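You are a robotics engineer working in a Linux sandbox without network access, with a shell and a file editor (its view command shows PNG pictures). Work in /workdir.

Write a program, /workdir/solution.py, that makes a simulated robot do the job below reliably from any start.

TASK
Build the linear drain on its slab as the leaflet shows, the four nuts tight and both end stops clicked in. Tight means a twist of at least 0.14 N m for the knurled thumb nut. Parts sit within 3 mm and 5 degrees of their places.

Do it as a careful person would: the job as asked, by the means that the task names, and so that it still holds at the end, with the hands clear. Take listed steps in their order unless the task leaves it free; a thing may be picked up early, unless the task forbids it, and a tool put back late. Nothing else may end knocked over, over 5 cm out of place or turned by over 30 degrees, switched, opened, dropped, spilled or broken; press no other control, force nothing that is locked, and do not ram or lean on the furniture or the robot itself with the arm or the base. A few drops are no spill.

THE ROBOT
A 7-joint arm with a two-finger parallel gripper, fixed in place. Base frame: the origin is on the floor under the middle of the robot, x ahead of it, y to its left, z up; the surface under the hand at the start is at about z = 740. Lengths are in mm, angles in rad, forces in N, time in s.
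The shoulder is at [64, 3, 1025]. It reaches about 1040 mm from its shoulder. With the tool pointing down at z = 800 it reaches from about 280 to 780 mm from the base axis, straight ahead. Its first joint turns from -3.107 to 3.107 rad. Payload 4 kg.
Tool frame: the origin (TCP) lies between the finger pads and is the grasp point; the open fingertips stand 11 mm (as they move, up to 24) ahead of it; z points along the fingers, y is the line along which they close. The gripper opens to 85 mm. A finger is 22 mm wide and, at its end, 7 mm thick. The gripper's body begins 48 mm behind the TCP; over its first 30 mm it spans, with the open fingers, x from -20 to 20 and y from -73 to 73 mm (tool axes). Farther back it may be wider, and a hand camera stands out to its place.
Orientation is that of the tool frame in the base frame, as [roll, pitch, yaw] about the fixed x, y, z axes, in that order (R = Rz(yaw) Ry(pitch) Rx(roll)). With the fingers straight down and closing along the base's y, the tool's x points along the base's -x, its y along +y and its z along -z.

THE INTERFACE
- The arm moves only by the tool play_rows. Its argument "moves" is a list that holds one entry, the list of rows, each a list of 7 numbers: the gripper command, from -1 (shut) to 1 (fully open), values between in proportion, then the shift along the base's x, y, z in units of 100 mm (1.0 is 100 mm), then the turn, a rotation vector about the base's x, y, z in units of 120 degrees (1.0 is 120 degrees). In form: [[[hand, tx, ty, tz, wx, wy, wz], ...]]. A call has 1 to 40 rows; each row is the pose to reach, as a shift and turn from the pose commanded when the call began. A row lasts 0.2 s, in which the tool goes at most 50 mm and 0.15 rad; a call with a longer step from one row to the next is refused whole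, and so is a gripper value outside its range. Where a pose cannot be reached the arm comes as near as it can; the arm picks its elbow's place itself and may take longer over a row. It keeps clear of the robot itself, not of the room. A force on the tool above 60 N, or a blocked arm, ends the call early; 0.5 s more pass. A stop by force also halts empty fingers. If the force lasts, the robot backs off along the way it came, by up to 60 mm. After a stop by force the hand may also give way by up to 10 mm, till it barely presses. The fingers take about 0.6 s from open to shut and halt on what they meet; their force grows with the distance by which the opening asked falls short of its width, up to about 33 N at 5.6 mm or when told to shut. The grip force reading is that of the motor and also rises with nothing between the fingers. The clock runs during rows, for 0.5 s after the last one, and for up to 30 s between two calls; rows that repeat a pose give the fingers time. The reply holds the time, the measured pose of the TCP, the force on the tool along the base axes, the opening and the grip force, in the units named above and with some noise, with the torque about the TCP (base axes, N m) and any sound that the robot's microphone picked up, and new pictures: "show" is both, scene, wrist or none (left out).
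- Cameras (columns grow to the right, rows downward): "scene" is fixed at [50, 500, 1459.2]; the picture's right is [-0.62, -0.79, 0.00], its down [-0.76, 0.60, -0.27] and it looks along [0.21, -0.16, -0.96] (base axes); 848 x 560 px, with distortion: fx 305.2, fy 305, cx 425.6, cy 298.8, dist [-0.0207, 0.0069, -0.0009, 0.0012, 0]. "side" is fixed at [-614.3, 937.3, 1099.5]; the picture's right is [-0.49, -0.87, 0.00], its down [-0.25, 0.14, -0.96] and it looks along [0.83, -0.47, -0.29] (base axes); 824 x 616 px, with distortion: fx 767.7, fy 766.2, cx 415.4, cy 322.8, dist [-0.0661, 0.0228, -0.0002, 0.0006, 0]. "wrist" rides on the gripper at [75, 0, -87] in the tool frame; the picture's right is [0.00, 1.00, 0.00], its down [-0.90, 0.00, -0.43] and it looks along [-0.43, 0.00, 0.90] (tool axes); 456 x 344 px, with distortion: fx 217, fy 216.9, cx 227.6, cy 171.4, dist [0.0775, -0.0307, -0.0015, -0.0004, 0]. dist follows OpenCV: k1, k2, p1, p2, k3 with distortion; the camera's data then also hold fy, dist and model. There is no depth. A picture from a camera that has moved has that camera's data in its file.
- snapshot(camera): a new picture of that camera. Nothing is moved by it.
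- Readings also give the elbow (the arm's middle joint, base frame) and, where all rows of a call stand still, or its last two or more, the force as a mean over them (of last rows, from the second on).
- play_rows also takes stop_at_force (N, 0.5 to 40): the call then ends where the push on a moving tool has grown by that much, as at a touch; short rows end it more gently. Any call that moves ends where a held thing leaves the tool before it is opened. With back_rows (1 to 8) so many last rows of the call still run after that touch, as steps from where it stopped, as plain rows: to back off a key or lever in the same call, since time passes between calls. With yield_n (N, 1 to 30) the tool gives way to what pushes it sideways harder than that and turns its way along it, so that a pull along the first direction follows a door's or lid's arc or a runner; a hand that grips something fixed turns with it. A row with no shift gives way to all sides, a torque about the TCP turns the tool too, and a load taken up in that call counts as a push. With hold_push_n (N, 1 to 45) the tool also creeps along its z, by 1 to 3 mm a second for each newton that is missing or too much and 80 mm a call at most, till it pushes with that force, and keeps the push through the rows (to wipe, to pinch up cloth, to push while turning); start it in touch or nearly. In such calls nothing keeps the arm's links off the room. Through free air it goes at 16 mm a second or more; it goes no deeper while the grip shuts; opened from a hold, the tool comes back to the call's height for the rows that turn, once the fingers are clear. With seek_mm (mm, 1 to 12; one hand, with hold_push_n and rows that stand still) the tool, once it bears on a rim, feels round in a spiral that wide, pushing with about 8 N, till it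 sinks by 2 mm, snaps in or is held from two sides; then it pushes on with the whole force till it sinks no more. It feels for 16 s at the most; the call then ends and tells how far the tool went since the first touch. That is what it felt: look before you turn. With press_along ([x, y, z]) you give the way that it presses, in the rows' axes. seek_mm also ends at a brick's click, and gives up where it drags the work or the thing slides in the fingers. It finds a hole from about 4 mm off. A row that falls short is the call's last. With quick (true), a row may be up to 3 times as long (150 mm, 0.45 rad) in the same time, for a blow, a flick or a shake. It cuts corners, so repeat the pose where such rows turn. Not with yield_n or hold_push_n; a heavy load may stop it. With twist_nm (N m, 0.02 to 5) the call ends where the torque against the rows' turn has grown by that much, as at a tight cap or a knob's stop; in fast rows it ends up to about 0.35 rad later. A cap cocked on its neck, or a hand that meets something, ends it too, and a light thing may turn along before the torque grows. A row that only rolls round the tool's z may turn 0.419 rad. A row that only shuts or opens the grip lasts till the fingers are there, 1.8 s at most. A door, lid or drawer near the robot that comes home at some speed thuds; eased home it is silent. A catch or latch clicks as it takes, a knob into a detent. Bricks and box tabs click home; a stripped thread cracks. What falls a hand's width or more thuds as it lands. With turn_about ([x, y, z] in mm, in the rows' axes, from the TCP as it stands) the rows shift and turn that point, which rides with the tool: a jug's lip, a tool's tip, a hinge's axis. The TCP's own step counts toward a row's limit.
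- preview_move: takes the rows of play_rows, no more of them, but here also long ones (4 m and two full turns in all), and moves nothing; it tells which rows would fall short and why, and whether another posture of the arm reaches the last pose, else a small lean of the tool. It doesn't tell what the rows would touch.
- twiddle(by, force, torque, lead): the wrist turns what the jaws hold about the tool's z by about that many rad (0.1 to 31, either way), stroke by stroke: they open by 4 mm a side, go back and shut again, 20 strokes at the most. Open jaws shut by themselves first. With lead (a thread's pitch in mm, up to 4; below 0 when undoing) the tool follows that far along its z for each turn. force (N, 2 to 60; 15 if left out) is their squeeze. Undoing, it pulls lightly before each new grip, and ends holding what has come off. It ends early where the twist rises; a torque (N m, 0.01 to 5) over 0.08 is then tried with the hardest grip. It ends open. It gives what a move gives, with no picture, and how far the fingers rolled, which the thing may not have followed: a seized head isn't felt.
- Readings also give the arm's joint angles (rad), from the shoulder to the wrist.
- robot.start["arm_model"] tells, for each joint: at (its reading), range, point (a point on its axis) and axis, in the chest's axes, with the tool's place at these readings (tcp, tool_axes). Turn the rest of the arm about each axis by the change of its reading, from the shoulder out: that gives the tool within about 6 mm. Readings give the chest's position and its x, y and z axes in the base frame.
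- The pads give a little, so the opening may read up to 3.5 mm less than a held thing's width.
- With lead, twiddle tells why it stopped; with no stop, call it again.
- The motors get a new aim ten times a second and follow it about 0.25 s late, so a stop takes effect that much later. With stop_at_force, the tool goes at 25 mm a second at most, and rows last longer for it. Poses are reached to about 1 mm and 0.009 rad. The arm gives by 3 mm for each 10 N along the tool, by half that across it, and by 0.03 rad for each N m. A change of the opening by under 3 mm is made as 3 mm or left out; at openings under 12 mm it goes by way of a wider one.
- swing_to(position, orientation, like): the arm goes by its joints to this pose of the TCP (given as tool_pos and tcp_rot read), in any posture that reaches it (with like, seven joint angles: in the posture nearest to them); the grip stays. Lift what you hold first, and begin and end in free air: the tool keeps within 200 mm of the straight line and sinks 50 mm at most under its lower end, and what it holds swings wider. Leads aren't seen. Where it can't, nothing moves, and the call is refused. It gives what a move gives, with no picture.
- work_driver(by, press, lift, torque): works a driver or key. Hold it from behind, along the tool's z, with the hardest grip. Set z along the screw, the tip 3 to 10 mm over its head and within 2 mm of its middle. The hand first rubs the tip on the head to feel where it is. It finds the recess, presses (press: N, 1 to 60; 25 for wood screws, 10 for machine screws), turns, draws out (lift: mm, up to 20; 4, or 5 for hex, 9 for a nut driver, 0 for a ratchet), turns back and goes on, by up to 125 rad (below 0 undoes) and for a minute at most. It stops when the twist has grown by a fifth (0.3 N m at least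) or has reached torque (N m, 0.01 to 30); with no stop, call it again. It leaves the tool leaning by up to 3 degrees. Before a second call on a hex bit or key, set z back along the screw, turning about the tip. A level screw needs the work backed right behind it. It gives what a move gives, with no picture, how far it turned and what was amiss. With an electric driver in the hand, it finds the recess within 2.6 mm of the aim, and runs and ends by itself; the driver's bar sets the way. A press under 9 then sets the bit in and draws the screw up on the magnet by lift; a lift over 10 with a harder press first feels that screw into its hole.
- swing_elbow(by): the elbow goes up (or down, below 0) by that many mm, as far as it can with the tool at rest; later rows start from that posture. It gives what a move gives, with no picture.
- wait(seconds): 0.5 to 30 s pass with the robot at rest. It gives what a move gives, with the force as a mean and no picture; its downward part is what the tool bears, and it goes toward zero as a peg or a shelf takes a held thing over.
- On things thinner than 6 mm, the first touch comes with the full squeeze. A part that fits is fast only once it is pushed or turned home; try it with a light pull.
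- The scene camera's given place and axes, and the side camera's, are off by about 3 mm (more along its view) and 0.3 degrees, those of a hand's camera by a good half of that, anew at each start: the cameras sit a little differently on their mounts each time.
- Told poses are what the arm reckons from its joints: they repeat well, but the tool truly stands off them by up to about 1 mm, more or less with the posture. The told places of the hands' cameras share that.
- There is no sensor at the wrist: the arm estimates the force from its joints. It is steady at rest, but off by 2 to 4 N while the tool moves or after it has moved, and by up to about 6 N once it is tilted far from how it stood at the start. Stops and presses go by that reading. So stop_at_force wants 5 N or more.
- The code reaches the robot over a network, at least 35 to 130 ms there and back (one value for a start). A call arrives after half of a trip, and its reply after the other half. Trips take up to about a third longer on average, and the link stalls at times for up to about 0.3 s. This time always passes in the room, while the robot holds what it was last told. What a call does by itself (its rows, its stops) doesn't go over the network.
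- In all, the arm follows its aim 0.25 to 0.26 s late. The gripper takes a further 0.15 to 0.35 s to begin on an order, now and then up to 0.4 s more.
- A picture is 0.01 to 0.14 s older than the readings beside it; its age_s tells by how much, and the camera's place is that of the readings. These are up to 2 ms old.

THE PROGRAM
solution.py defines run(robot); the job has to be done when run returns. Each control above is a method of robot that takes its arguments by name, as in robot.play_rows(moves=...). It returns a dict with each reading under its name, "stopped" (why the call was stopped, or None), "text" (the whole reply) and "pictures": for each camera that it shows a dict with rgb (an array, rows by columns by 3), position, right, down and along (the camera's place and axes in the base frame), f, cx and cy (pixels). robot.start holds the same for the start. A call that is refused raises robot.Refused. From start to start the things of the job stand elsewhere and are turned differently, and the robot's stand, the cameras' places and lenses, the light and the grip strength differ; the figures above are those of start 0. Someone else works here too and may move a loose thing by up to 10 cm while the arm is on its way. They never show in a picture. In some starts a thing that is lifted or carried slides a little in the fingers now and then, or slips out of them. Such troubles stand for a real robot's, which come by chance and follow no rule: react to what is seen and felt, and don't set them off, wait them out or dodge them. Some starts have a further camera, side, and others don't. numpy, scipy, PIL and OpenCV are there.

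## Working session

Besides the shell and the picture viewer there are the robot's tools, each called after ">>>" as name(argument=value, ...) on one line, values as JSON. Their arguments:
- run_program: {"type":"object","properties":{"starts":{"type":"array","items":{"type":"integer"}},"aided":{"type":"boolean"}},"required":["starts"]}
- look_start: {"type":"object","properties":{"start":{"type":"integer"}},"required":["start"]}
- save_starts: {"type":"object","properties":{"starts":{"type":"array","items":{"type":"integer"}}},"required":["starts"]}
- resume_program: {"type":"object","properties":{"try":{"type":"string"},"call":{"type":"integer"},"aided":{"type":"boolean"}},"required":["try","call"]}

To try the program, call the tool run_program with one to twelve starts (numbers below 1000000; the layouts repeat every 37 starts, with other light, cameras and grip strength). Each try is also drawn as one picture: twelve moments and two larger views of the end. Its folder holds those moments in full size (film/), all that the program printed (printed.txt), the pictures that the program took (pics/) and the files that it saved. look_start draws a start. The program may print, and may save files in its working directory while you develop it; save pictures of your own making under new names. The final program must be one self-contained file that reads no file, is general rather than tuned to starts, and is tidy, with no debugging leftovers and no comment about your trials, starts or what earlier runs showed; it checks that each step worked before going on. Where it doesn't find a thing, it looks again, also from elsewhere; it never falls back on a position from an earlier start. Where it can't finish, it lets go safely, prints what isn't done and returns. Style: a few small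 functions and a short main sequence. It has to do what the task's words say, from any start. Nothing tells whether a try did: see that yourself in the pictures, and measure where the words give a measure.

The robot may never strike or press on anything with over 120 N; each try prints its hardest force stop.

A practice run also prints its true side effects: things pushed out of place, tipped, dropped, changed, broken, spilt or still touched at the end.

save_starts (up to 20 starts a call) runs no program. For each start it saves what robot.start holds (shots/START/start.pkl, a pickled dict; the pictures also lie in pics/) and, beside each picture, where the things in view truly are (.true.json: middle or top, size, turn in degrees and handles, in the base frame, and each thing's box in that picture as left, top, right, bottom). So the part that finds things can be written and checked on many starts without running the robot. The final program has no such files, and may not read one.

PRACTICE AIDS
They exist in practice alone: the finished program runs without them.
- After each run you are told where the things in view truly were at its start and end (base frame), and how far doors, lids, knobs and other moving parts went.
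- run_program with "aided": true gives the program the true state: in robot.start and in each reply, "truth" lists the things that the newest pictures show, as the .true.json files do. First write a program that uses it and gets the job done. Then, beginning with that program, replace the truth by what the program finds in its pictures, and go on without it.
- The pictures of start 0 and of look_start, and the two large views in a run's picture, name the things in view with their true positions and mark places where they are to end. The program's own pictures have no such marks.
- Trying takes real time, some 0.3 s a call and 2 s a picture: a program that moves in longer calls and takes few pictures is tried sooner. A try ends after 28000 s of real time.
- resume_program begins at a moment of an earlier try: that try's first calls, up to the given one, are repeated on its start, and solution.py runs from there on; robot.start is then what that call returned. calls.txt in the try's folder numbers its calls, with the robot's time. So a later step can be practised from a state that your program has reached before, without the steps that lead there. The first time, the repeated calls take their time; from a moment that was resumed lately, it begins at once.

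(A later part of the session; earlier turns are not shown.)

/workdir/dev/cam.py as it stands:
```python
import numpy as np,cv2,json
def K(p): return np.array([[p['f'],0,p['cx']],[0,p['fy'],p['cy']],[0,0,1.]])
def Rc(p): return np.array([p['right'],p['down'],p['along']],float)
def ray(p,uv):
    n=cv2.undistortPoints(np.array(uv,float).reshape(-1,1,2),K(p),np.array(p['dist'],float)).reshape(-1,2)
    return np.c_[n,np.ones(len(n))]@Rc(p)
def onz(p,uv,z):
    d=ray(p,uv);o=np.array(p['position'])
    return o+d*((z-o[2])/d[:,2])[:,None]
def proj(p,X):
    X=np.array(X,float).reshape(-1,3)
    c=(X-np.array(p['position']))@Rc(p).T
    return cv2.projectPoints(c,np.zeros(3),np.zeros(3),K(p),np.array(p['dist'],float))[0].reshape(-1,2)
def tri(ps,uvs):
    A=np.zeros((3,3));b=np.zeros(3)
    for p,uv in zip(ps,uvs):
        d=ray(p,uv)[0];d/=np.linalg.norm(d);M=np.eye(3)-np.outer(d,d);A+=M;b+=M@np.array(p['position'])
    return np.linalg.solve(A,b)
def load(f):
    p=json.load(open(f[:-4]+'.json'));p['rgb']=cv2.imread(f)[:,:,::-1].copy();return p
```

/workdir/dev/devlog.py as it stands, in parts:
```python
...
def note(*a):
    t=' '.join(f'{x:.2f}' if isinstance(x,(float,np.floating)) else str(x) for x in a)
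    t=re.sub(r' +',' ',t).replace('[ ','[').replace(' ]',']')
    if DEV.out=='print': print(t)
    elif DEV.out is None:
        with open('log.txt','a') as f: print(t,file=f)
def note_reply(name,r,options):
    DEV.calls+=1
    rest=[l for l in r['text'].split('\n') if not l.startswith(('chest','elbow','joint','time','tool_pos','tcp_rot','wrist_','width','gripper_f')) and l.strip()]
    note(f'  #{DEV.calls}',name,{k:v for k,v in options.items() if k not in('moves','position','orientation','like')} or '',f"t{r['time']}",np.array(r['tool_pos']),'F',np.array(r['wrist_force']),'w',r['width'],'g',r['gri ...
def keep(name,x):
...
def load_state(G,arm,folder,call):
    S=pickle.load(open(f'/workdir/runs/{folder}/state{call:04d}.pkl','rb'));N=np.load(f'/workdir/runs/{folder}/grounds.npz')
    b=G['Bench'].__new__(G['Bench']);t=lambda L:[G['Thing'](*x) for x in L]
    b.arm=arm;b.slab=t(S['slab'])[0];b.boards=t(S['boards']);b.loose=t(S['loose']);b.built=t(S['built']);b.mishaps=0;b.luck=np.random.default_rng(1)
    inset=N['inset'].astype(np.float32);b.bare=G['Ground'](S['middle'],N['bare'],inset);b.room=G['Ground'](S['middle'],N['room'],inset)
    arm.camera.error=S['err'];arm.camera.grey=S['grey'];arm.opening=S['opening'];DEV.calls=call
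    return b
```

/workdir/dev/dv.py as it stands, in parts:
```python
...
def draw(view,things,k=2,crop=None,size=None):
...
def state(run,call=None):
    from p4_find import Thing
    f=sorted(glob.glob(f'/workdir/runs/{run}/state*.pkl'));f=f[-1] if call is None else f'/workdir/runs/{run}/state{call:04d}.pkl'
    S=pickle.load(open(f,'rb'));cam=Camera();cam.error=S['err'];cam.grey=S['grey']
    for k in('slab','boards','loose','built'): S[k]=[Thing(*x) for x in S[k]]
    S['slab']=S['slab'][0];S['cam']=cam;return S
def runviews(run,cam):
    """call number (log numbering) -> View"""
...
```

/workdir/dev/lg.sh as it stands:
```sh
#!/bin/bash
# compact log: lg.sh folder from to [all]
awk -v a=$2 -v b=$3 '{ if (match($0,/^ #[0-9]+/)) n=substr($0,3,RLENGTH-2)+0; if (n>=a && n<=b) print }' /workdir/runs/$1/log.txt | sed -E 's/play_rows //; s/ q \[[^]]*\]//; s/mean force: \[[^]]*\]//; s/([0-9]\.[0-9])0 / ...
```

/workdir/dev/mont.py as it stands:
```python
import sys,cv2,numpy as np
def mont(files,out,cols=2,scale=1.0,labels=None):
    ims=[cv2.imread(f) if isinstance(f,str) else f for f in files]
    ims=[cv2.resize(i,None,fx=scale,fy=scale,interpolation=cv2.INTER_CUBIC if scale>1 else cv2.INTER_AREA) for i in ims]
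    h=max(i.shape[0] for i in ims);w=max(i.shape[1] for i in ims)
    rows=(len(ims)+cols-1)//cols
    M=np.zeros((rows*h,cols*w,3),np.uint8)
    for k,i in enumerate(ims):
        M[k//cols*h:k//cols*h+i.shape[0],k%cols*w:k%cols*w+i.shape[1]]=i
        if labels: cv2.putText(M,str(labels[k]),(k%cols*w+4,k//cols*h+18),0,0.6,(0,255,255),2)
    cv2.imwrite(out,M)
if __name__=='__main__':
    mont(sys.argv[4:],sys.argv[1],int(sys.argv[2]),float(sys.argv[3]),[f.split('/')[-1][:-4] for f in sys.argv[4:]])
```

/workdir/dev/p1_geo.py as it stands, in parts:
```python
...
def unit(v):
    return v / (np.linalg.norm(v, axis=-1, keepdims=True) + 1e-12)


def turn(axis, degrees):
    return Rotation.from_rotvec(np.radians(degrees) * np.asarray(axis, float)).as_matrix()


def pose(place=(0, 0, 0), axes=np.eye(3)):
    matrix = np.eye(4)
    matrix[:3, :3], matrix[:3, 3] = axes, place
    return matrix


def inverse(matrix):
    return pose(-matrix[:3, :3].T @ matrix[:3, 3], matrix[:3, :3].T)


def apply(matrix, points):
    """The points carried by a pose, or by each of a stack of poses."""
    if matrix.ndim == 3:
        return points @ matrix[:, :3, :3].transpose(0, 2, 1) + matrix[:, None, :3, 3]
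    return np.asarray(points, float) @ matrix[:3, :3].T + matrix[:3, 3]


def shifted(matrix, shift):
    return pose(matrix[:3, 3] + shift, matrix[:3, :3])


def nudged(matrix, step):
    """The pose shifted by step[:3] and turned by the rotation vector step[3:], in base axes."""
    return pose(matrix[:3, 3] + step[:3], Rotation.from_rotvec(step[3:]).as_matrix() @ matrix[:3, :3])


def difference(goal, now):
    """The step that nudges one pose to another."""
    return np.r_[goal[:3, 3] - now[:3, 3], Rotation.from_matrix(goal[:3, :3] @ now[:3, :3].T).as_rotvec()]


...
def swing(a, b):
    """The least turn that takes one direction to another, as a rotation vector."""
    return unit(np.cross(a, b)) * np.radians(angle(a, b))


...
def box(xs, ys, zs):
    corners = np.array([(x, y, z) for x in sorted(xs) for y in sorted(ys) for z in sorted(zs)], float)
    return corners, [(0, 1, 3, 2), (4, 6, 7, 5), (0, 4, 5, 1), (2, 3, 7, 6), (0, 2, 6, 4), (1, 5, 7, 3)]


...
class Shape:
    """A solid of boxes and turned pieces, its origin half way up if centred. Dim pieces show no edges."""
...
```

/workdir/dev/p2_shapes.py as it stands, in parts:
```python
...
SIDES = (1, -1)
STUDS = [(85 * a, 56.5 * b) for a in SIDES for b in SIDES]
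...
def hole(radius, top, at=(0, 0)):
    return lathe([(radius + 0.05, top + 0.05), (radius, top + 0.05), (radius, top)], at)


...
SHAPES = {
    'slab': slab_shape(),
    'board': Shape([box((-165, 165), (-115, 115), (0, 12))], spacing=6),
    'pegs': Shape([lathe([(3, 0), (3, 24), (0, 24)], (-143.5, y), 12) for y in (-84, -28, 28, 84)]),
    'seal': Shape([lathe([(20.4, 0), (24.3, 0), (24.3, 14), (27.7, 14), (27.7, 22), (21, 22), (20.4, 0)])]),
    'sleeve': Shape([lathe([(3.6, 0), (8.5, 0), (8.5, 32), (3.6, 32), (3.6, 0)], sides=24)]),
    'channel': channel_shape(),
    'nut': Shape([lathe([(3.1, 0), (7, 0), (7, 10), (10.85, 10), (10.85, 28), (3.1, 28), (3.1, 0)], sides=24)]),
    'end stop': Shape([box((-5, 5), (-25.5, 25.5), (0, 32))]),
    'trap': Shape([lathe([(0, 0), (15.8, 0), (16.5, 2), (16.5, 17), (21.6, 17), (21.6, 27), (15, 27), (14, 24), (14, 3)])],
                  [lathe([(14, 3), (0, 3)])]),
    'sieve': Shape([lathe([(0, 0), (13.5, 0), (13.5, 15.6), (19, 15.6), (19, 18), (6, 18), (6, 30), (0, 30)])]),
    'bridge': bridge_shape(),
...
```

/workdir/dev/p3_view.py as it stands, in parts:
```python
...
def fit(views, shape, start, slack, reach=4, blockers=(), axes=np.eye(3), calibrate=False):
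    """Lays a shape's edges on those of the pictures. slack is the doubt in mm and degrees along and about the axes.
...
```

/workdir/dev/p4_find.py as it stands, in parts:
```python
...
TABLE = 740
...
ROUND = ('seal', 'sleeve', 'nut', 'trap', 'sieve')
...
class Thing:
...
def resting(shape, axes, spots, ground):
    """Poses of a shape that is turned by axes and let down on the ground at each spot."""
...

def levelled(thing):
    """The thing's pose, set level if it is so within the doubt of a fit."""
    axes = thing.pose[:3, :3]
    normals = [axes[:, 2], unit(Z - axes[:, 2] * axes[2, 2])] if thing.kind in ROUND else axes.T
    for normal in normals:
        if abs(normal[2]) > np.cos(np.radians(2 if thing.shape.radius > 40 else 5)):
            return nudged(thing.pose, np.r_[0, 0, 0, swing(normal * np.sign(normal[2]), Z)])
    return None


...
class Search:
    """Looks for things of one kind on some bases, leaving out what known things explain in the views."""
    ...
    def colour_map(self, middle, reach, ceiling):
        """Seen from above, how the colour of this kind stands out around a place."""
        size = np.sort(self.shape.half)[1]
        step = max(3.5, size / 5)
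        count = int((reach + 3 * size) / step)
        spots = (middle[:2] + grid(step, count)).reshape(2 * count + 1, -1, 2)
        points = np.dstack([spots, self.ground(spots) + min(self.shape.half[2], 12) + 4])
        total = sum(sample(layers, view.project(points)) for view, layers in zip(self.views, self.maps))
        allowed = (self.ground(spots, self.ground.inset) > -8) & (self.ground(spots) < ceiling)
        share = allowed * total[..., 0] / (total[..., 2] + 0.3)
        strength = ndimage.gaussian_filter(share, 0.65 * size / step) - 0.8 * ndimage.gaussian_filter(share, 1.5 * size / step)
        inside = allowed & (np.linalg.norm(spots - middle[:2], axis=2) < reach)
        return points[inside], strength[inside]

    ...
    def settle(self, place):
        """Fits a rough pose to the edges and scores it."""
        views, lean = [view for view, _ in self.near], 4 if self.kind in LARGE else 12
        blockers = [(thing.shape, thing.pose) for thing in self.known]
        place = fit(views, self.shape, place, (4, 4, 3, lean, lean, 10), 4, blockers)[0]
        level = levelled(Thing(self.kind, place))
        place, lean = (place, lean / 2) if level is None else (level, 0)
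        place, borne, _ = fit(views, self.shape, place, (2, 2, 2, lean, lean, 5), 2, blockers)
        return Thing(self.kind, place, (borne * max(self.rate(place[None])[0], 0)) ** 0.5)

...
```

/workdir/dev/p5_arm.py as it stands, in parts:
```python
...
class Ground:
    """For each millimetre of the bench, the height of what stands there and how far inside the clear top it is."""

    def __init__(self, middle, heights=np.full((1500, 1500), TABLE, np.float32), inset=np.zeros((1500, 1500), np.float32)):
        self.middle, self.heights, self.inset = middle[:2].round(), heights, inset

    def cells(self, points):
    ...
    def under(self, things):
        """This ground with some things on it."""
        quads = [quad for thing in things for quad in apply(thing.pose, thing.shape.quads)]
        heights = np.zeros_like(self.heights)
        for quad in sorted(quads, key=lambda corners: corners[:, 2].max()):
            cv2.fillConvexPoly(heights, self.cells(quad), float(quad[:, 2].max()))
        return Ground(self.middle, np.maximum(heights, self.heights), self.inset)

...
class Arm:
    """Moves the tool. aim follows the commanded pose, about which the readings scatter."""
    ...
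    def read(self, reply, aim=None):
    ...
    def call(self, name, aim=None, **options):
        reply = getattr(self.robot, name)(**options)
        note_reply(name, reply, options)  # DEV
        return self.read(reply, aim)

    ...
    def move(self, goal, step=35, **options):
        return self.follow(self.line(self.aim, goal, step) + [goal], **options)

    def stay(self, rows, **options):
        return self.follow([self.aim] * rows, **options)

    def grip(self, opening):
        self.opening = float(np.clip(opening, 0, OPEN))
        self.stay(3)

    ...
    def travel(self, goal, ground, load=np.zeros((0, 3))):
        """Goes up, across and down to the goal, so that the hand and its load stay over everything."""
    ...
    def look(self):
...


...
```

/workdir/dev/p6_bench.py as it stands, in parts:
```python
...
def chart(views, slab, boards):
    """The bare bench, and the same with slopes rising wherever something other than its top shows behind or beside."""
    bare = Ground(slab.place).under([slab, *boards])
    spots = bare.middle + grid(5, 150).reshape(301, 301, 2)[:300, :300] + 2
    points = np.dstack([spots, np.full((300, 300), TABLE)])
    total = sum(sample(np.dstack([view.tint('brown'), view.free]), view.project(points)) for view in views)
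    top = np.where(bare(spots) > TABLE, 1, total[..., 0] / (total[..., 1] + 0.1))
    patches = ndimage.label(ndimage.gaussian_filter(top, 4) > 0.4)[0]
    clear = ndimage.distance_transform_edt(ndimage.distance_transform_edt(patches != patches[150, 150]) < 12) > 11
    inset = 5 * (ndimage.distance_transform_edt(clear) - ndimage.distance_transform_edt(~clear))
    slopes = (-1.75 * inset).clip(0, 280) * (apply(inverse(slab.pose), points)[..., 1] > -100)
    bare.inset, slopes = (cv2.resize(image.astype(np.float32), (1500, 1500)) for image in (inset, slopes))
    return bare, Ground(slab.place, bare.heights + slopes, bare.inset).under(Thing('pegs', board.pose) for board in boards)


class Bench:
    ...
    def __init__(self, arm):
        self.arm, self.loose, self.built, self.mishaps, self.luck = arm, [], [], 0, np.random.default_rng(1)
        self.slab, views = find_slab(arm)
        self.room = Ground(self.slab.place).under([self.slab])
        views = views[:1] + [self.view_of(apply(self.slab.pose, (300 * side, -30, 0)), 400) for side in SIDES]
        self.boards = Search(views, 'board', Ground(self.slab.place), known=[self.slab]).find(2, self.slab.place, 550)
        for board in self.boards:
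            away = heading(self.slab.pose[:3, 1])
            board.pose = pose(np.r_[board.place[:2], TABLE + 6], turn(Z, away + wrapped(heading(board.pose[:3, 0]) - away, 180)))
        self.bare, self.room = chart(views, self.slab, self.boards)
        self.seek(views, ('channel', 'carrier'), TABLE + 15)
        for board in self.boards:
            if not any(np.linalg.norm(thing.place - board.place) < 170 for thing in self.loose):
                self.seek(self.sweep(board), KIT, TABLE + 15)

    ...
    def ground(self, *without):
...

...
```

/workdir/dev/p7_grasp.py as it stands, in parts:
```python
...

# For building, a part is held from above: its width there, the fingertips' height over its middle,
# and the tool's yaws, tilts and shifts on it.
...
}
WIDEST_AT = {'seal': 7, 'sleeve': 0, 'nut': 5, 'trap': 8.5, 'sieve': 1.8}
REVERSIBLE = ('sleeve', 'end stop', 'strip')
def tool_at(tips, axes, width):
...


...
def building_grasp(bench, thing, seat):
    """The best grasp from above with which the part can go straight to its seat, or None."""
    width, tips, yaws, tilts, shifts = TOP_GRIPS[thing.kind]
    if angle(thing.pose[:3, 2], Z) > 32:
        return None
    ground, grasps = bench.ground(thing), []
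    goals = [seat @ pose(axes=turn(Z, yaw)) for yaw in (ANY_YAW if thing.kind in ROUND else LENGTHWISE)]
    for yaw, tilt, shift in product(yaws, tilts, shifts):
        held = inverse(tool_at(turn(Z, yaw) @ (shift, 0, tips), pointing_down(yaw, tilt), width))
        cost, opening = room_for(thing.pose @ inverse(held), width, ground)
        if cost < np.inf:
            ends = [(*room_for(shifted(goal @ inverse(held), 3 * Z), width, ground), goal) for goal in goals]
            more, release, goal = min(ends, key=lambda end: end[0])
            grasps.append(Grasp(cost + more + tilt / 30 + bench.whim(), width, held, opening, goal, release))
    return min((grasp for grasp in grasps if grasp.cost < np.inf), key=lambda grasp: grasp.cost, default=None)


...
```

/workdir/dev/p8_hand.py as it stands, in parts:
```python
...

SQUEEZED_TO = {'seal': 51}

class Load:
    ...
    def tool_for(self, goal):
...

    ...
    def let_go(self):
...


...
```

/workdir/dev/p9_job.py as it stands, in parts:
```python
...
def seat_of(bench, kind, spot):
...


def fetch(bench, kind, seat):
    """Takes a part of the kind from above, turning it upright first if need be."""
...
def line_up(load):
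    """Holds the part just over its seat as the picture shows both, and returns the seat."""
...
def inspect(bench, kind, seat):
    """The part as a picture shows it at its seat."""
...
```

```bash
cd /workdir/dev; python3 - <<'E'
def sub(f,a,b):
    s=open(f).read();assert a in s,(f,a);open(f,'w').write(s.replace(a,b))
sub('p2_shapes.py',"(20.4, 0), (24.3, 0), (24.3, 14), (27.7, 14), (27.7, 22), (21, 22), (20.4, 0)","(20.4, 0), (24.6, 0), (24.6, 14), (28.1, 14), (28.1, 22), (21, 22), (20.4, 0)")
sub('p2_shapes.py',"(3.6, 0), (8.5, 0), (8.5, 32), (3.6, 32), (3.6, 0)","(3.6, 0), (8.9, 0), (8.9, 32), (3.6, 32), (3.6, 0)")
sub('p2_shapes.py',"(3.1, 0), (7, 0), (7, 10), (10.85, 10), (10.85, 28), (3.1, 28), (3.1, 0)","(3.1, 0), (7.2, 0), (7.2, 10), (11.4, 10), (11.4, 28), (3.1, 28), (3.1, 0)")
sub('p2_shapes.py',"(21.6, 17), (21.6, 27), (15, 27)","(22.3, 17), (22.3, 27), (15, 27)")
sub('p2_shapes.py',"(19, 15.6), (19, 18)","(19.4, 15.6), (19.4, 18)")
sub('p4_find.py',"""        level = levelled(Thing(self.kind, place))
        place, lean = (place, lean / 2) if level is None else (level, 0)
        place, borne, _ = fit(views, self.shape, place, (2, 2, 2, lean, lean, 5), 2, blockers)
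""","""        level, slack = levelled(self.kind, place), (2, 2, 2, lean / 2, lean / 2, 5)
        if level is not None:
            rest = resting(self.shape, level[:3, :3], level[None, :2, 3], self.ground)[0]
            down = abs(rest[2, 3] - level[2, 3]) < 5 and self.kind != 'channel'
            place, slack = (rest, (2, 2, 0.2, 0, 0, 5)) if down else (level, (2, 2, 2, 0, 0, 5))
        place, borne, _ = fit(views, self.shape, place, slack, 3, blockers)
""")
sub('p4_find.py','''def levelled(thing):
    """The thing's pose, set level if it is so within the doubt of a fit."""
    axes = thing.pose[:3, :3]
    normals = [axes[:, 2], unit(Z - axes[:, 2] * axes[2, 2])] if thing.kind in ROUND else axes.T
    for normal in normals:
        if abs(normal[2]) > np.cos(np.radians(2 if thing.shape.radius > 40 else 5)):
            return nudged(thing.pose, np.r_[0, 0, 0, swing(normal * np.sign(normal[2]), Z)])
''','''def levelled(kind, place):
    """The pose set level if it is so within the doubt of a fit, or else None."""
    axes = place[:3, :3]
    for normal in [axes[:, 2], unit(Z - axes[:, 2] * axes[2, 2])] if kind in ROUND else axes.T:
        if abs(normal[2]) > np.cos(np.radians(3.5 if SHAPES[kind].radius > 40 else 6)):
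            return nudged(place, np.r_[0, 0, 0, swing(normal * np.sign(normal[2]), Z)])
''')
sub('p5_arm.py',"""    def __init__(self, middle, heights=np.full((1500, 1500), TABLE, np.float32), inset=np.zeros((1500, 1500), np.float32)):
        self.middle, self.heights, self.inset = middle[:2].round(), heights, inset
""","""    def __init__(self, middle, heights=None, inset=np.zeros((1500, 1500), np.float32)):
        self.middle, self.inset = middle[:2].round(), inset
        self.heights = np.full(inset.shape, middle[2], np.float32) if heights is None else heights
""")
sub('p6_bench.py',"bare = Ground(slab.place).under([slab, *boards])","bare = Ground(slab.place - 20 * Z).under([slab, *boards])")
sub('p6_bench.py',"bare(spots) > TABLE, 1","bare(spots) > TABLE + 5, 1")
sub('p6_bench.py',"self.room = Ground(self.slab.place).under([self.slab])","table = Ground(self.slab.place - 20 * Z)\n        self.room = table.under([self.slab])")
sub('p6_bench.py',"Search(views, 'board', Ground(self.slab.place), known","Search(views, 'board', table, known")
sub('p6_bench.py',"np.r_[board.place[:2], TABLE + 6]","np.r_[board.place[:2], self.slab.place[2] - 14]")
sub('p6_bench.py',"> -100)","> -100)")
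sub('p4_find.py',"(self.ground(spots, self.ground.inset) > -8)","(self.ground(spots, self.ground.inset) > -5)")
s=open('p7_grasp.py').read()
a=s.index("# For building, a part");b=s.index("WIDEST_AT")
s=s[:a]+'''# For building, a part is held from above: its width there, the tool's yaws and tilts on it,
# and where the fingertips are from its middle, across the grip and upward. The seal is held by its wall.
ANY_YAW, LENGTHWISE, CROSSWISE = range(0, 360, 15), (0, 180), (90, 270)
TOP_GRIPS = {
    'seal': (9, ANY_YAW, [0], (23, 4)),
    'sleeve': (17, ANY_YAW, [0], (0, 2)),
    'channel': (58, LENGTHWISE, [0, 8, 16, 24, 32], (0, 7)),
    'nut': (21.5, ANY_YAW, [0], (0, 5)),
    'end stop': (10, CROSSWISE, [0], (0, 3)),
    'trap': (43.2, ANY_YAW, [0], (0, 5.5)),
    'sieve': (12, ANY_YAW, [0], (0, 5.5)),
    'bridge': (16, CROSSWISE, [0], (0, 0.5)),
    'carrier': (46, LENGTHWISE, [0, 8, 16], (0, -1.5)),
    'strip': (39, LENGTHWISE, [0], (0, 0.5)),
}
'''+s[b:]
s=s.replace("width, tips, yaws, tilts, shifts = TOP","width, yaws, tilts, tips = TOP").replace("for yaw, tilt, shift in product(yaws, tilts, shifts):","for yaw, tilt in product(yaws, tilts):").replace("turn(Z, yaw) @ (shift, 0, tips)","turn(Z, yaw) @ (0, *tips)")
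open('p7_grasp.py','w').write(s)
sub('p8_hand.py',"SQUEEZED_TO = {'seal': 51}","SQUEEZED_TO = {}")
sub('devlog.py',"' | '.join(rest)[:400],'STOP '+str(r['stopped']) if r['stopped'] else '')","re.sub(r'; the commanded pose.*?got','',' | '.join(rest))[:400],'STOP' if r['stopped'] else '')")
E
cat > r_a.py <<'E'

def run(robot):
    arm=Arm(robot); note([k for k in robot.start])
    if robot.start['time']<100:
        b=load_state(globals(),arm,'014_start0',31);b.bare.heights[:]-=.9
        seat=seat_of(b,'seal',(0,0,8));load=fetch(b,'seal',seat);goal=line_up(load);tool=load.tool_for(goal)
        arm.move(shifted(tool,Z*18),5)
        for h in (13,10,7,4,2,0,-2,-4):
            arm.move(shifted(tool,Z*h),2);note('h',h,difference(arm.pose,tool)[:3])
            if h in (10,0): arm.look()
            if arm.force[2]>22: break
        load.let_go();inspect(b,'seal',seat)
        t=tool_at(seat[:3,3]+11*Z,tool[:3,:3],42);arm.grip(42);arm.travel(shifted(t,Z*15),b.ground())
        arm.move(shifted(t,-2*Z),2,stop_at_force=6);note(difference(arm.pose,t)[:3])
        arm.stay(10,hold_push_n=30);note(difference(arm.pose,t)[:3])
        arm.move(shifted(t,Z*30),8);inspect(b,'seal',seat)
    else:
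        b=load_state(globals(),arm,'014_start0',132);b.bare.heights[:]-=.9
        seat=seat_of(b,'nut',(85,-56.5,34));load=fetch(b,'nut',seat);goal=line_up(load);tool=load.tool_for(goal)
        arm.move(shifted(tool,Z*18),5)
        arm.move(shifted(tool,-Z),1.5,stop_at_force=5);note(difference(arm.pose,tool)[:3]);arm.look()
        for k in range(4):
            arm.call('twiddle',by=12.6,force=15,torque=0.2,lead=1.0);note(difference(arm.pose,tool)[:3]);arm.opening=arm.width
            v=arm.look();P,bo,l=fit([v],SHAPES['nut'],shifted(goal,Z*(arm.pose[2,3]-tool[2,3])),(.3,.3,4,1,1,1),5);note('nut',difference(P,goal)[:3],bo)
        load.let_go();inspect(b,'nut',seat)
E
python3 build.py r_a.py
```

```text
1191 lines
```

>>> resume_program(try="014_start0", call=31)

```text
start 0: the program ran to its end; ended at 126 s after 32 calls; force stops 0; side effects: none; picture: runs/015_start0/film.png
truly, at the start (base frame, mm): outlet seal middle [312.0, 330.0, 763.0], turned 62.0 degrees; height sleeve middle [231.0, 237.0, 768.0], turned 31.0 degrees; height sleeve middle [282.0, 209.0, 768.0], turned -45.0 degrees; height sleeve middle [305.0, 170.0, 768.0], turned -62.0 degrees; height sleeve middle [368.0, 113.0, 768.0], turned 87.0 degrees; drain channel middle [-81.0, 747.0, 779.0], turned 43.0 degrees; support bridge middle [451.0, 298.0, 766.0], turned -45.0 degrees; support bridge middle [520.0, 234.0, 760.0], turned 90.0 degrees; odour trap middle [382.0, 269.0, 765.0], turned -45.0 degrees; hair sieve middle [435.0, 216.0, 767.0], turned -45.0 degrees; tile carrier middle [2.0, 659.0, 756.0], turned 43.0 degrees; stone strip middle [435.0, 428.0, 758.0], turned 45.0 degrees; stone strip middle [488.0, 375.0, 758.0], turned 45.0 degrees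; stone strip middle [549.0, 299.0, 758.0], turned -38.0 degrees; knurled thumb nut middle [276.0, 282.0, 766.0], turned -45.0 degrees; knurled thumb nut middle [334.0, 236.0, 763.0], turned 11.0 degrees
truly, at the end (base frame, mm): outlet seal middle [184.0, 524.0, 779.0], turned 77.0 degrees; height sleeve middle [231.0, 237.0, 768.0], turned 31.0 degrees; height sleeve middle [282.0, 209.0, 768.0], turned -45.0 degrees; height sleeve middle [305.0, 170.0, 768.0], turned -62.0 degrees; height sleeve middle [368.0, 113.0, 768.0], turned 87.0 degrees; drain channel middle [-81.0, 747.0, 779.0], turned 43.0 degrees; support bridge middle [451.0, 298.0, 766.0], turned -45.0 degrees; support bridge middle [520.0, 234.0, 760.0], turned 90.0 degrees; odour trap middle [382.0, 269.0, 765.0], turned -45.0 degrees; hair sieve middle [435.0, 216.0, 767.0], turned -45.0 degrees; tile carrier middle [2.0, 659.0, 756.0], turned 43.0 degrees; stone strip middle [435.0, 428.0, 758.0], turned 45.0 degrees; stone strip middle [488.0, 375.0, 758.0], turned 45.0 degrees; stone strip middle [549.0, 299.0, 758.0], turned -38.0 degrees; knurled thumb nut middle [276.0, 282.0, 766.0], turned -45.0 degrees; knurled thumb nut middle [334.0, 236.0, 763.0], turned 11.0 degrees
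```

```bash
ls /workdir/runs | tail -2
```

```text
014_start0
015_start0
```

```bash
cd /workdir/dev; ./lg.sh 015_start0 0 100; ls ../runs/015_start0/pics | grep png | tr '\n' ' '; python3 mont.py m1.png 3 1.0 $(ls ../runs/015_start0/pics/*wrist.png | tail -6)
```

```text
['stopped', 'text', 'time', 'tool_pos', 'tcp_rot', 'wrist_force', 'mean force', 'wrist_torque', 'width', 'gripper_force', 'joint angles', 'elbow', "joints allow a turn about the tool's z of", 'chest position', 'chest axes', 'pictures', 'arm_model']
 #32 t77.2 [259.9 317.7 830.8] F [-1. 1.7 0.6] w 85.2 g 0.0  
refit <trap [383.5 268.1 764.6] z[0. -0. 1.] x64.9 s0.96> [0.91 0.32 -0.6 0. -0. -1.35]
refit <seal [313. 329.7 762.1] z[0. 0. 1.] x-94.6 s0.85> [0.26 0.31 -0.3 0. 0. -0.21]
refit <nut [277.5 281.4 765.1] z[-0. 0. 1.] x-2.9 s0.95> [0.44 0.24 0.11 -0. 0. 0.67]
refit <nut [335.7 235.8 762.5] z[-0.99 -0.17 0.] x99.8 s0.76> [0.76 0.57 0.25 -1.3 -0.21 1.45]
building <seal [313. 329.7 762.1] z[0. 0. 1.] x-94.6 s0.85> 0.01 23 23 55.39 75.21
 #34 t81.8 [294.1 342.3 804.6] F [-2. 1.2 1.] w 85.2 g 0.1  
refit <seal [312.7 329. 762.3] z[0. -0. 1.] x-94.4 s0.85> [-0.32 -0.72 0.11 0. 0. 0.18]
refit <seal [312.8 329.1 762.3] z[0. 0. 1.] x-94.1 s0.85> [0.08 0.17 0.09 -0. -0. 0.35]
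 #36 t84.3 [294.2 342.4 804.9] F [-1.9 1.3 1.1] w 23.6 g 0.0  
 #37 {'stop_at_force': 8} t85.9 [293.8 342.2 790.4] F [-1.6 2. 1.6] w 23.6 g 0.1 
 #38 t87.4 [293.9 342.2 790.5] F [-1.6 2. 1.5] w 9.6 g 32.7  
 #39 t88.6 [294. 342.4 805.7] F [-1.9 0.5 0.] w 9.6 g 32.6 
 #40 t91.5 [162.3 528.4 827.2] F [-0.3 2. 1.] w 9.6 g 33.2 
held seal [-0.7 0.27 -0.46 -0.07 -0.03 -0.] 0.46 True
host [-0.02 -0.07 0.01 -0.05 -0.03 0.03] 0.67 1063.32
 #42 t93.3 [162.9 529.3 823.9] F [-0.3 1.8 0.8] w 9.6 g 32.6 
 #43 t94.6 [163. 529.5 818.8] F [-1.1 2.2 0.9] w 9.6 g 32.7 
h 13 [0.11 0.19 12.99]
 #44 t95.8 [163.1 529.5 816.] F [-0.4 2. 1.1] w 9.6 g 32.2 
h 10 [0.21 0.19 10.19]
 #46 t97.7 [162.8 529.5 812.4] F [-1.2 2.3 1.2] w 9.6 g 32.8 
h 7 [-0.09 0.19 6.59]
 #47 t98.8 [163.1 529.4 809.7] F [-1.8 1.5 0.6] w 9.6 g 32.6 
h 4 [0.21 0.09 3.89]
 #48 t99.7 [163. 529.3 807.6] F [-1.8 1.8 0.8] w 9.6 g 32.5 
h 2 [0.11 -0.01 1.79]
 #49 t100.7 [163.2 529.6 806.4] F [-2. 1.1 2.7] w 9.6 g 32.5 
h 0 [0.31 0.29 0.59]
 #51 t102.6 [163.2 529.6 806.4] F [-2.3 0.2 6.7] w 9.6 g 32.8 
h -2 [0.31 0.29 0.59]
 #52 t103.7 [163.1 529.6 806.3] F [-1.5 0.1 10.] w 9.6 g 33.4 
h -4 [0.21 0.29 0.49]
 #53 t105.8 [163. 529.3 806.4] F [-1.8 1.5 0.6] w 22.9 g 0.0  
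 #54 t107.4 [162.9 529.3 831.] F [-0.9 1.3 0.1] w 22.9 g 0.1 
 #55 t110.4 [172.5 469.9 826.6] F [-1.5 2.1 1.3] w 85.2 g 0.0  
inspected seal [-0.06 0.49 0.31 0.38 0.48 0.03] 0.55
 #57 t113.1 [172.5 469.9 826.5] F [-1.4 2.2 1.2] w 42.5 g 0.0  
 #58 t115.3 [185.4 522.3 825.8] F [-1.9 0.5 1.7] w 42.5 g 0.0  
 #59 {'stop_at_force': 6} t117.8 [185.3 522.5 812.6] F [-1.9 0.5 7.3] w 42.8 g 0.8 
[0.11 -0.05 1.83]
 #60 {'hold_push_n': 30} t120.9 [184.6 523.8 812.4] F [-2.5 -6. 28.5] w 38.4 g 0.1  
[-0.59 1.25 1.63]
 #61 t122.2 [185.5 521.3 823.2] F [-1.2 0.3 0.8] w 41.9 g 0.0 stopped in row 5: the held thing left the tool; the commanded pose is now the measured one STOP
 #62 t124.8 [172.5 470. 826.8] F [-3.2 1.3 2.6] w 85.2 g 0.0  
inspected seal [-0.02 0.52 0.06 0.47 0.54 -0.09] 0.54
041_wrist.png 044_wrist.png 046_wrist.png 054_wrist.png 059_wrist.png 065_wrist.png 072_wrist.png 081_wrist.png 
```

View /workdir/dev/m1.png

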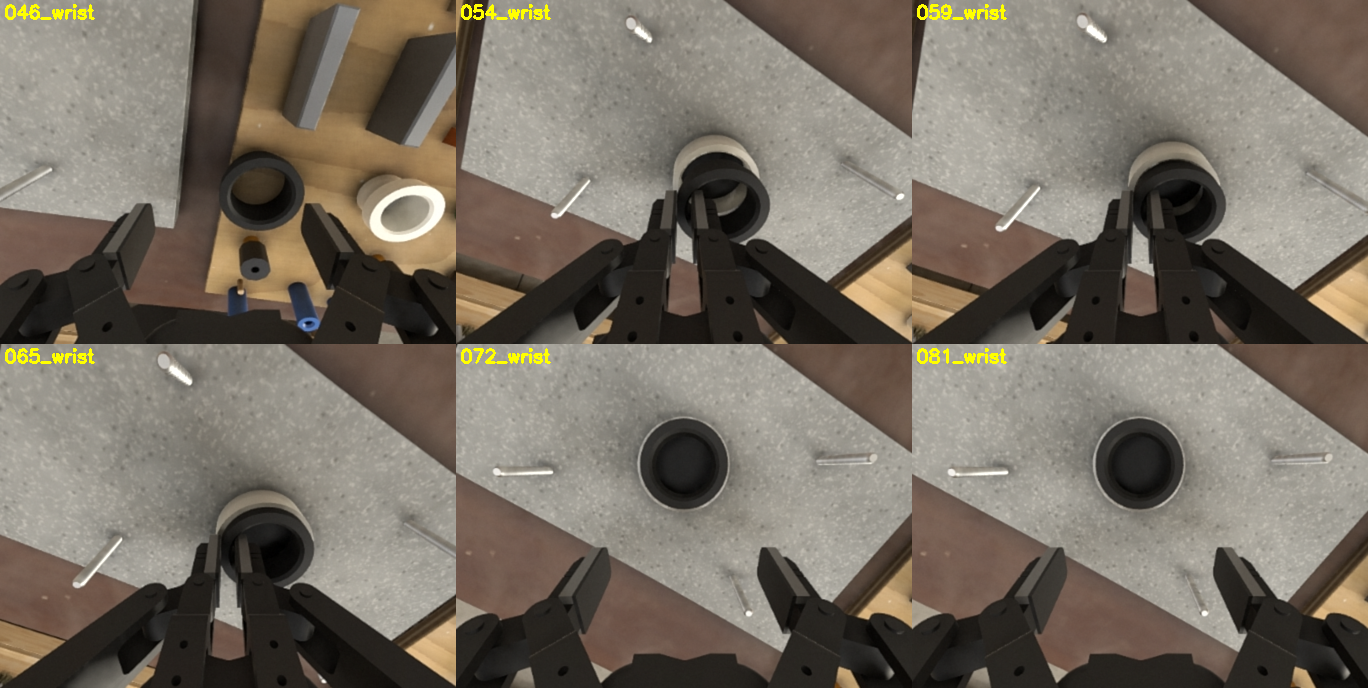

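>>> resume_program(try="014_start0", call=132)

```text
start 0: the program ran to its end; ended at 587 s after 25 calls; force stops 0; side effects: none; picture: runs/016_start0/film.png
truly, at the start (base frame, mm): outlet seal middle [312.0, 330.0, 763.0], turned 62.0 degrees; height sleeve middle [231.0, 237.0, 768.0], turned 31.0 degrees; height sleeve middle [282.0, 209.0, 768.0], turned -45.0 degrees; height sleeve middle [305.0, 170.0, 768.0], turned -62.0 degrees; height sleeve middle [368.0, 113.0, 768.0], turned 87.0 degrees; drain channel middle [-81.0, 747.0, 779.0], turned 43.0 degrees; support bridge middle [451.0, 298.0, 766.0], turned -45.0 degrees; support bridge middle [520.0, 234.0, 760.0], turned 90.0 degrees; odour trap middle [382.0, 269.0, 765.0], turned -45.0 degrees; hair sieve middle [435.0, 216.0, 767.0], turned -45.0 degrees; tile carrier middle [2.0, 659.0, 756.0], turned 43.0 degrees; stone strip middle [435.0, 428.0, 758.0], turned 45.0 degrees; stone strip middle [488.0, 375.0, 758.0], turned 45.0 degrees; stone strip middle [549.0, 299.0, 758.0], turned -38.0 degrees; knurled thumb nut middle [276.0, 282.0, 766.0], turned -45.0 degrees; knurled thumb nut middle [334.0, 236.0, 763.0], turned 11.0 degrees
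truly, at the end (base frame, mm): outlet seal middle [313.0, 330.0, 763.0], turned 59.0 degrees; height sleeve middle [83.0, 543.0, 776.0], turned 69.0 degrees; height sleeve middle [284.0, 504.0, 776.0], turned -28.0 degrees; height sleeve middle [163.0, 623.0, 776.0], turned -13.0 degrees; height sleeve middle [204.0, 422.0, 776.0], turned 135.0 degrees; drain channel middle [183.0, 523.0, 795.0], turned 135.0 degrees; support bridge middle [451.0, 298.0, 766.0], turned -45.0 degrees; support bridge middle [520.0, 234.0, 760.0], turned 90.0 degrees; odour trap middle [382.0, 269.0, 765.0], turned -45.0 degrees; hair sieve middle [435.0, 216.0, 767.0], turned -45.0 degrees; tile carrier middle [2.0, 659.0, 756.0], turned 43.0 degrees; stone strip middle [435.0, 428.0, 758.0], turned 45.0 degrees; stone strip middle [488.0, 375.0, 758.0], turned 45.0 degrees; stone strip middle [549.0, 299.0, 758.0], turned -38.0 degrees; knurled thumb nut middle [277.0, 282.0, 766.0], turned -45.0 degrees; knurled thumb nut middle [334.0, 236.0, 763.0], turned 12.0 degrees
```

```bash
cd /workdir/dev; W=600 ./lg.sh 016_start0 0 300; python3 mont.py m1.png 3 1.0 $(ls ../runs/016_start0/pics/*wrist.png | tail -9)
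```

```text
['stopped', 'text', 'time', 'tool_pos', 'tcp_rot', 'wrist_force', 'mean force', 'wrist_torque', 'width', 'gripper_force', 'joint angles', 'elbow', "joints allow a turn about the tool's z of", 'chest position', 'chest axes', 'pictures', 'arm_model']
 #133 t371.4 [302.4 207.7 840.4] F [-0.9 2.9 0.8] w 85.2 g 0.0 
refit <trap [382.6 268.4 764.6] z[-0. 0. 1.] x67.4 s0.92> [0.97 -1.28 -4.52 -0. -0. -0.26]
refit <nut [335.1 235.1 762.5] z[-0.99 -0.15 -0.] x98.4 s0.80> [1.28 -1.16 -2.78 1.77 0.26 -0.26]
refit <nut [409.9 146.6 762.5] z[-0.75 -0.66 0.] x131.3 s0.66> [0.27 0.67 -0.37 0.06 0.05 -2.5]
refit <nut [356.6 202.3 765.1] z[-0. -0. 1.] x1.5 s0.96> [0.98 0.26 -6.91 0. -0. -0.]
building <nut [356.6 202.3 765.1] z[-0. -0. 1.] x1.5 s0.96> 0.05 36 36 16.54 60.21
 #135 t375.5 [356.5 201.8 808.3] F [-3. 2. 0.7] w 85.2 g 0.0  
refit <nut [356.1 202. 765.1] z[0. 0. 1.] x0.7 s0.91> [-0.45 -0.32 0.01 -0. 0. -0.8]
refit <nut [356.4 202.1 765.2] z[0. 0. 1.] x2.2 s0.96> [0.22 0.14 0.08 -0. -0. 1.42]
 #137 t377.9 [356.6 202. 808.5] F [-1.9 1.3 0.3] w 36.9 g 0.0  
 #138 {'stop_at_force': 8} t379.5 [356.1 202.6 793.9] F [-3.1 3.1 0.8] w 36.3 g 0.1 
 #139 t381.0 [356.4 201.8 794.2] F [-1.8 2.3 1.2] w 22.9 g 32.9  
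 #140 t382.2 [355.6 202.1 808.8] F [-1.5 0.7 -0.4] w 22.9 g 33.1 
 #141 t385.6 [205.3 422.6 856.8] F [-1.5 1.9 0.8] w 22.9 g 33.3 
held nut [-0.58 0.36 -0.37 0.12 -0.08 0.] 0.53 True
host [-0.32 -0.24 0.06 0.01 0. -0.02] 0.81 368.87
 #143 t387.3 [205.5 422.7 854.1] F [-1.8 2.4 0.9] w 22.9 g 33.2 
 #144 {'stop_at_force': 5} t389.6 [204.8 422.4 843.] F [-2.6 0.9 0.4] w 22.9 g 32.3 stopped in row 9: the force on the tool changed by as much as was asked STOP
[-0.33 -0.5 7.26]
 #146 twiddle {'by': 12.6, 'force': 15, 'torque': 0.2, 'lead': 1.0} t438.5 [204.8 422.4 842.1] F [-1.4 1. 0.9] w 34.7 g 0.0  | fingers rolled: 12.601 | strokes: 5 
[-0.33 -0.5 6.36]
nut [0.21 -0.15 5.] 0.65
 #148 twiddle {'by': 12.6, 'force': 15, 'torque': 0.2, 'lead': 1.0} t506.8 [205. 422.5 842.] F [-3.1 3.1 0.3] w 34.4 g 0.1  | fingers rolled: 12.601 | strokes: 6 
[-0.13 -0.4 6.26]
nut [0.18 -0.21 4.47] 0.61
 #150 twiddle {'by': 12.6, 'force': 15, 'torque': 0.2, 'lead': 1.0} t565.8 [204.8 422.2 840.5] F [-2.9 2.7 0.] w 34.4 g 0.1  | fingers rolled: 12.601 | strokes: 6 
[-0.33 -0.7 4.76]
nut [0.03 -0.14 2.37] 0.63
 #152 twiddle {'by': 12.6, 'force': 15, 'torque': 0.2, 'lead': 1.0} t578.7 [204.7 422.4 840.5] F [-1.5 3.2 0.1] w 32.5 g 0.0  | fingers rolled: 0.367 | strokes: 2 | stopped: the twist at the wrist rose to the torque asked for STOP
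[-0.43 -0.5 4.76]
nut [0.11 -0.33 2.02] 0.66
 #154 t580.6 [204.7 422.4 840.5] F [-1.6 3.2 0.1] w 36.3 g 0.1  
 #155 t582.2 [204.3 422. 870.6] F [-2.9 1.4 -0.3] w 36.3 g 0.1 
 #156 t586.0 [187.8 371.5 855.3] F [-1.8 2.9 1.2] w 85.2 g 0.1  
inspected nut [-0.78 -0.45 0.31 1.16 -0.46 -0.] 0.72
```

View /workdir/dev/m1.png

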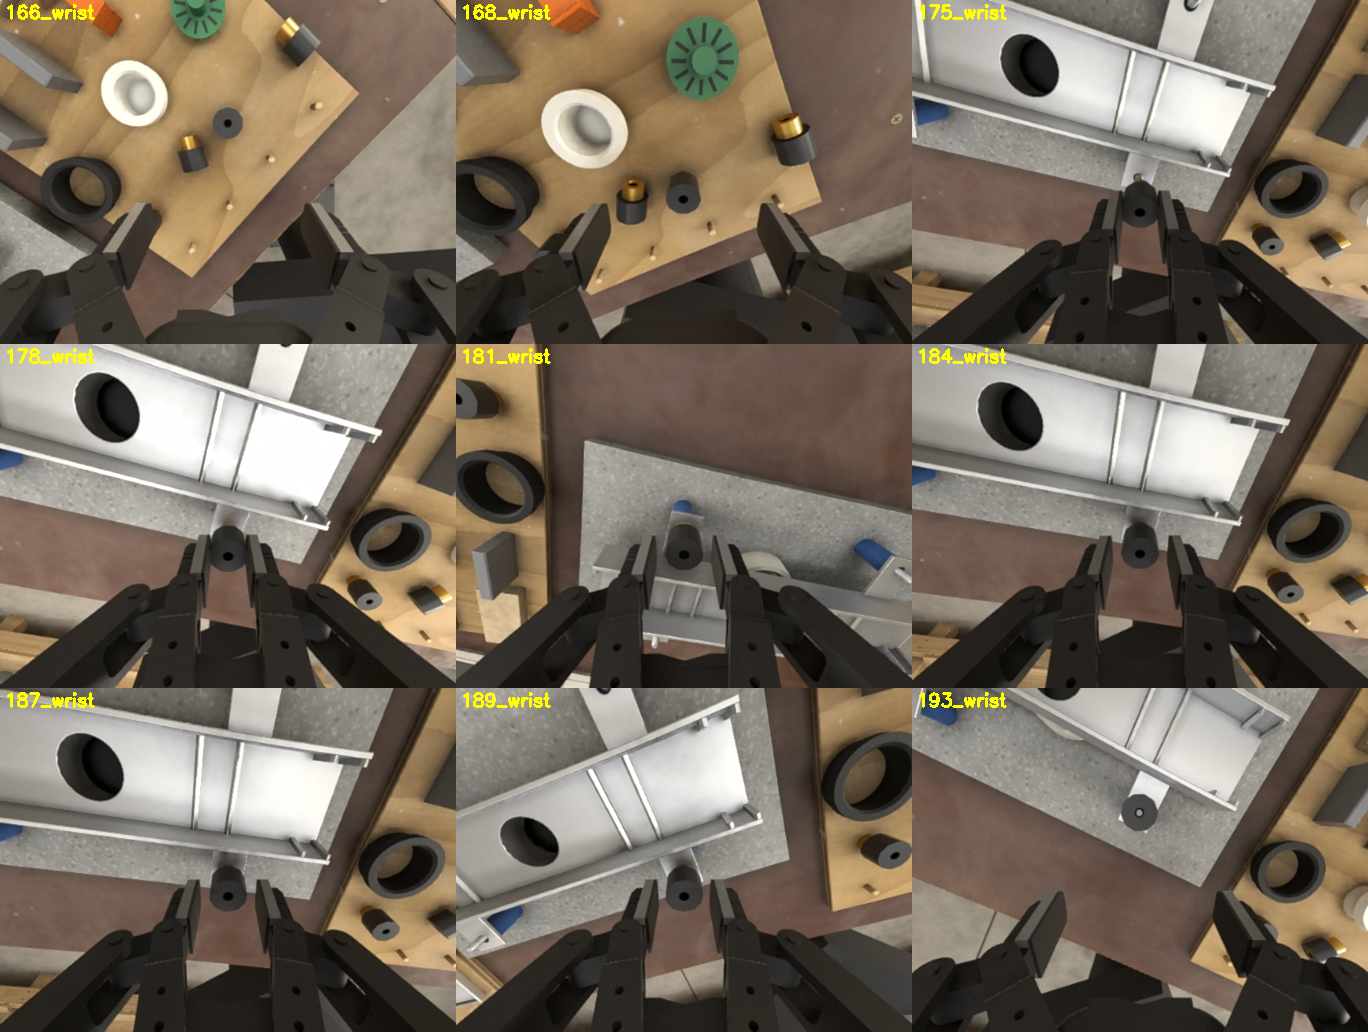

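```bash
cd /workdir/dev; cat > t12.py <<'E'
from dv import *
from p6_bench import *
S=state('014_start0',132);V=runviews('016_start0',S['cam']);V0=runviews('014_start0',S['cam']);print(list(V))
W=[V0[132]]+[V[k] for k in (142,145,147,153,157)]
slab=S['slab'].pose
def part(name,pieces,z,slack=(1.5,1.5,5,.01,.01,.3),shiny=True,reach=5):
    sh=Shape(pieces,spacing=2,centred=False,shiny=shiny)
    P,b,l=fit(W,sh,slab@pose((-1,-.5,z)),slack,reach,axes=slab[:3,:3]);P,b,l=fit(W,sh,P,slack,2,axes=slab[:3,:3]);print(name,z,apply(inverse(slab),P[:3,3]),round(b,2),round(l));return sh,P
T=[]
for z in (58,62): r=part('rim',[box((-140,140),(26*a,29*a),(-.1,0)) for a in SIDES],z)
T.append(r)
for z in (33,37): r=part('lug',[box((x-12,x+12),(29*np.sign(y),68*np.sign(y)),(-.1,0)) for x,y in STUDS],z)
T.append(r)
for z in (30,35): r=part('hole',[hole(17,0)],z)
T.append(r)
for z in (35,39): r=part('rib',[box((x-1,x+1),(-26,26),(-.1,0)) for x in (-82,-60,60,82)],z)
T.append(r)
mont([draw(W[k],T,3)[:700,250:1300] for k in (2,4)],'m1.png',1)
E
python3 t12.py
```

```text
[134, 136, 142, 145, 147, 149, 151, 153, 157]
rim 58 [-0.79 -1.46 59.77] 0.59 8236
rim 62 [-0.79 -1.46 59.77] 0.59 8236
lug 33 [-0.53 -2.16 34.86] 0.53 3079
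lug 37 [-0.53 -2.16 34.86] 0.53 3079
hole 30 [-0.08 -1.39 36.36] 0.7 680
hole 35 [-0.08 -1.39 36.37] 0.7 680
rib 35 [-0.96 -0.9  36.8 ] 0.42 3454
rib 39 [-0.96 -0.9  36.8 ] 0.42 3454
```

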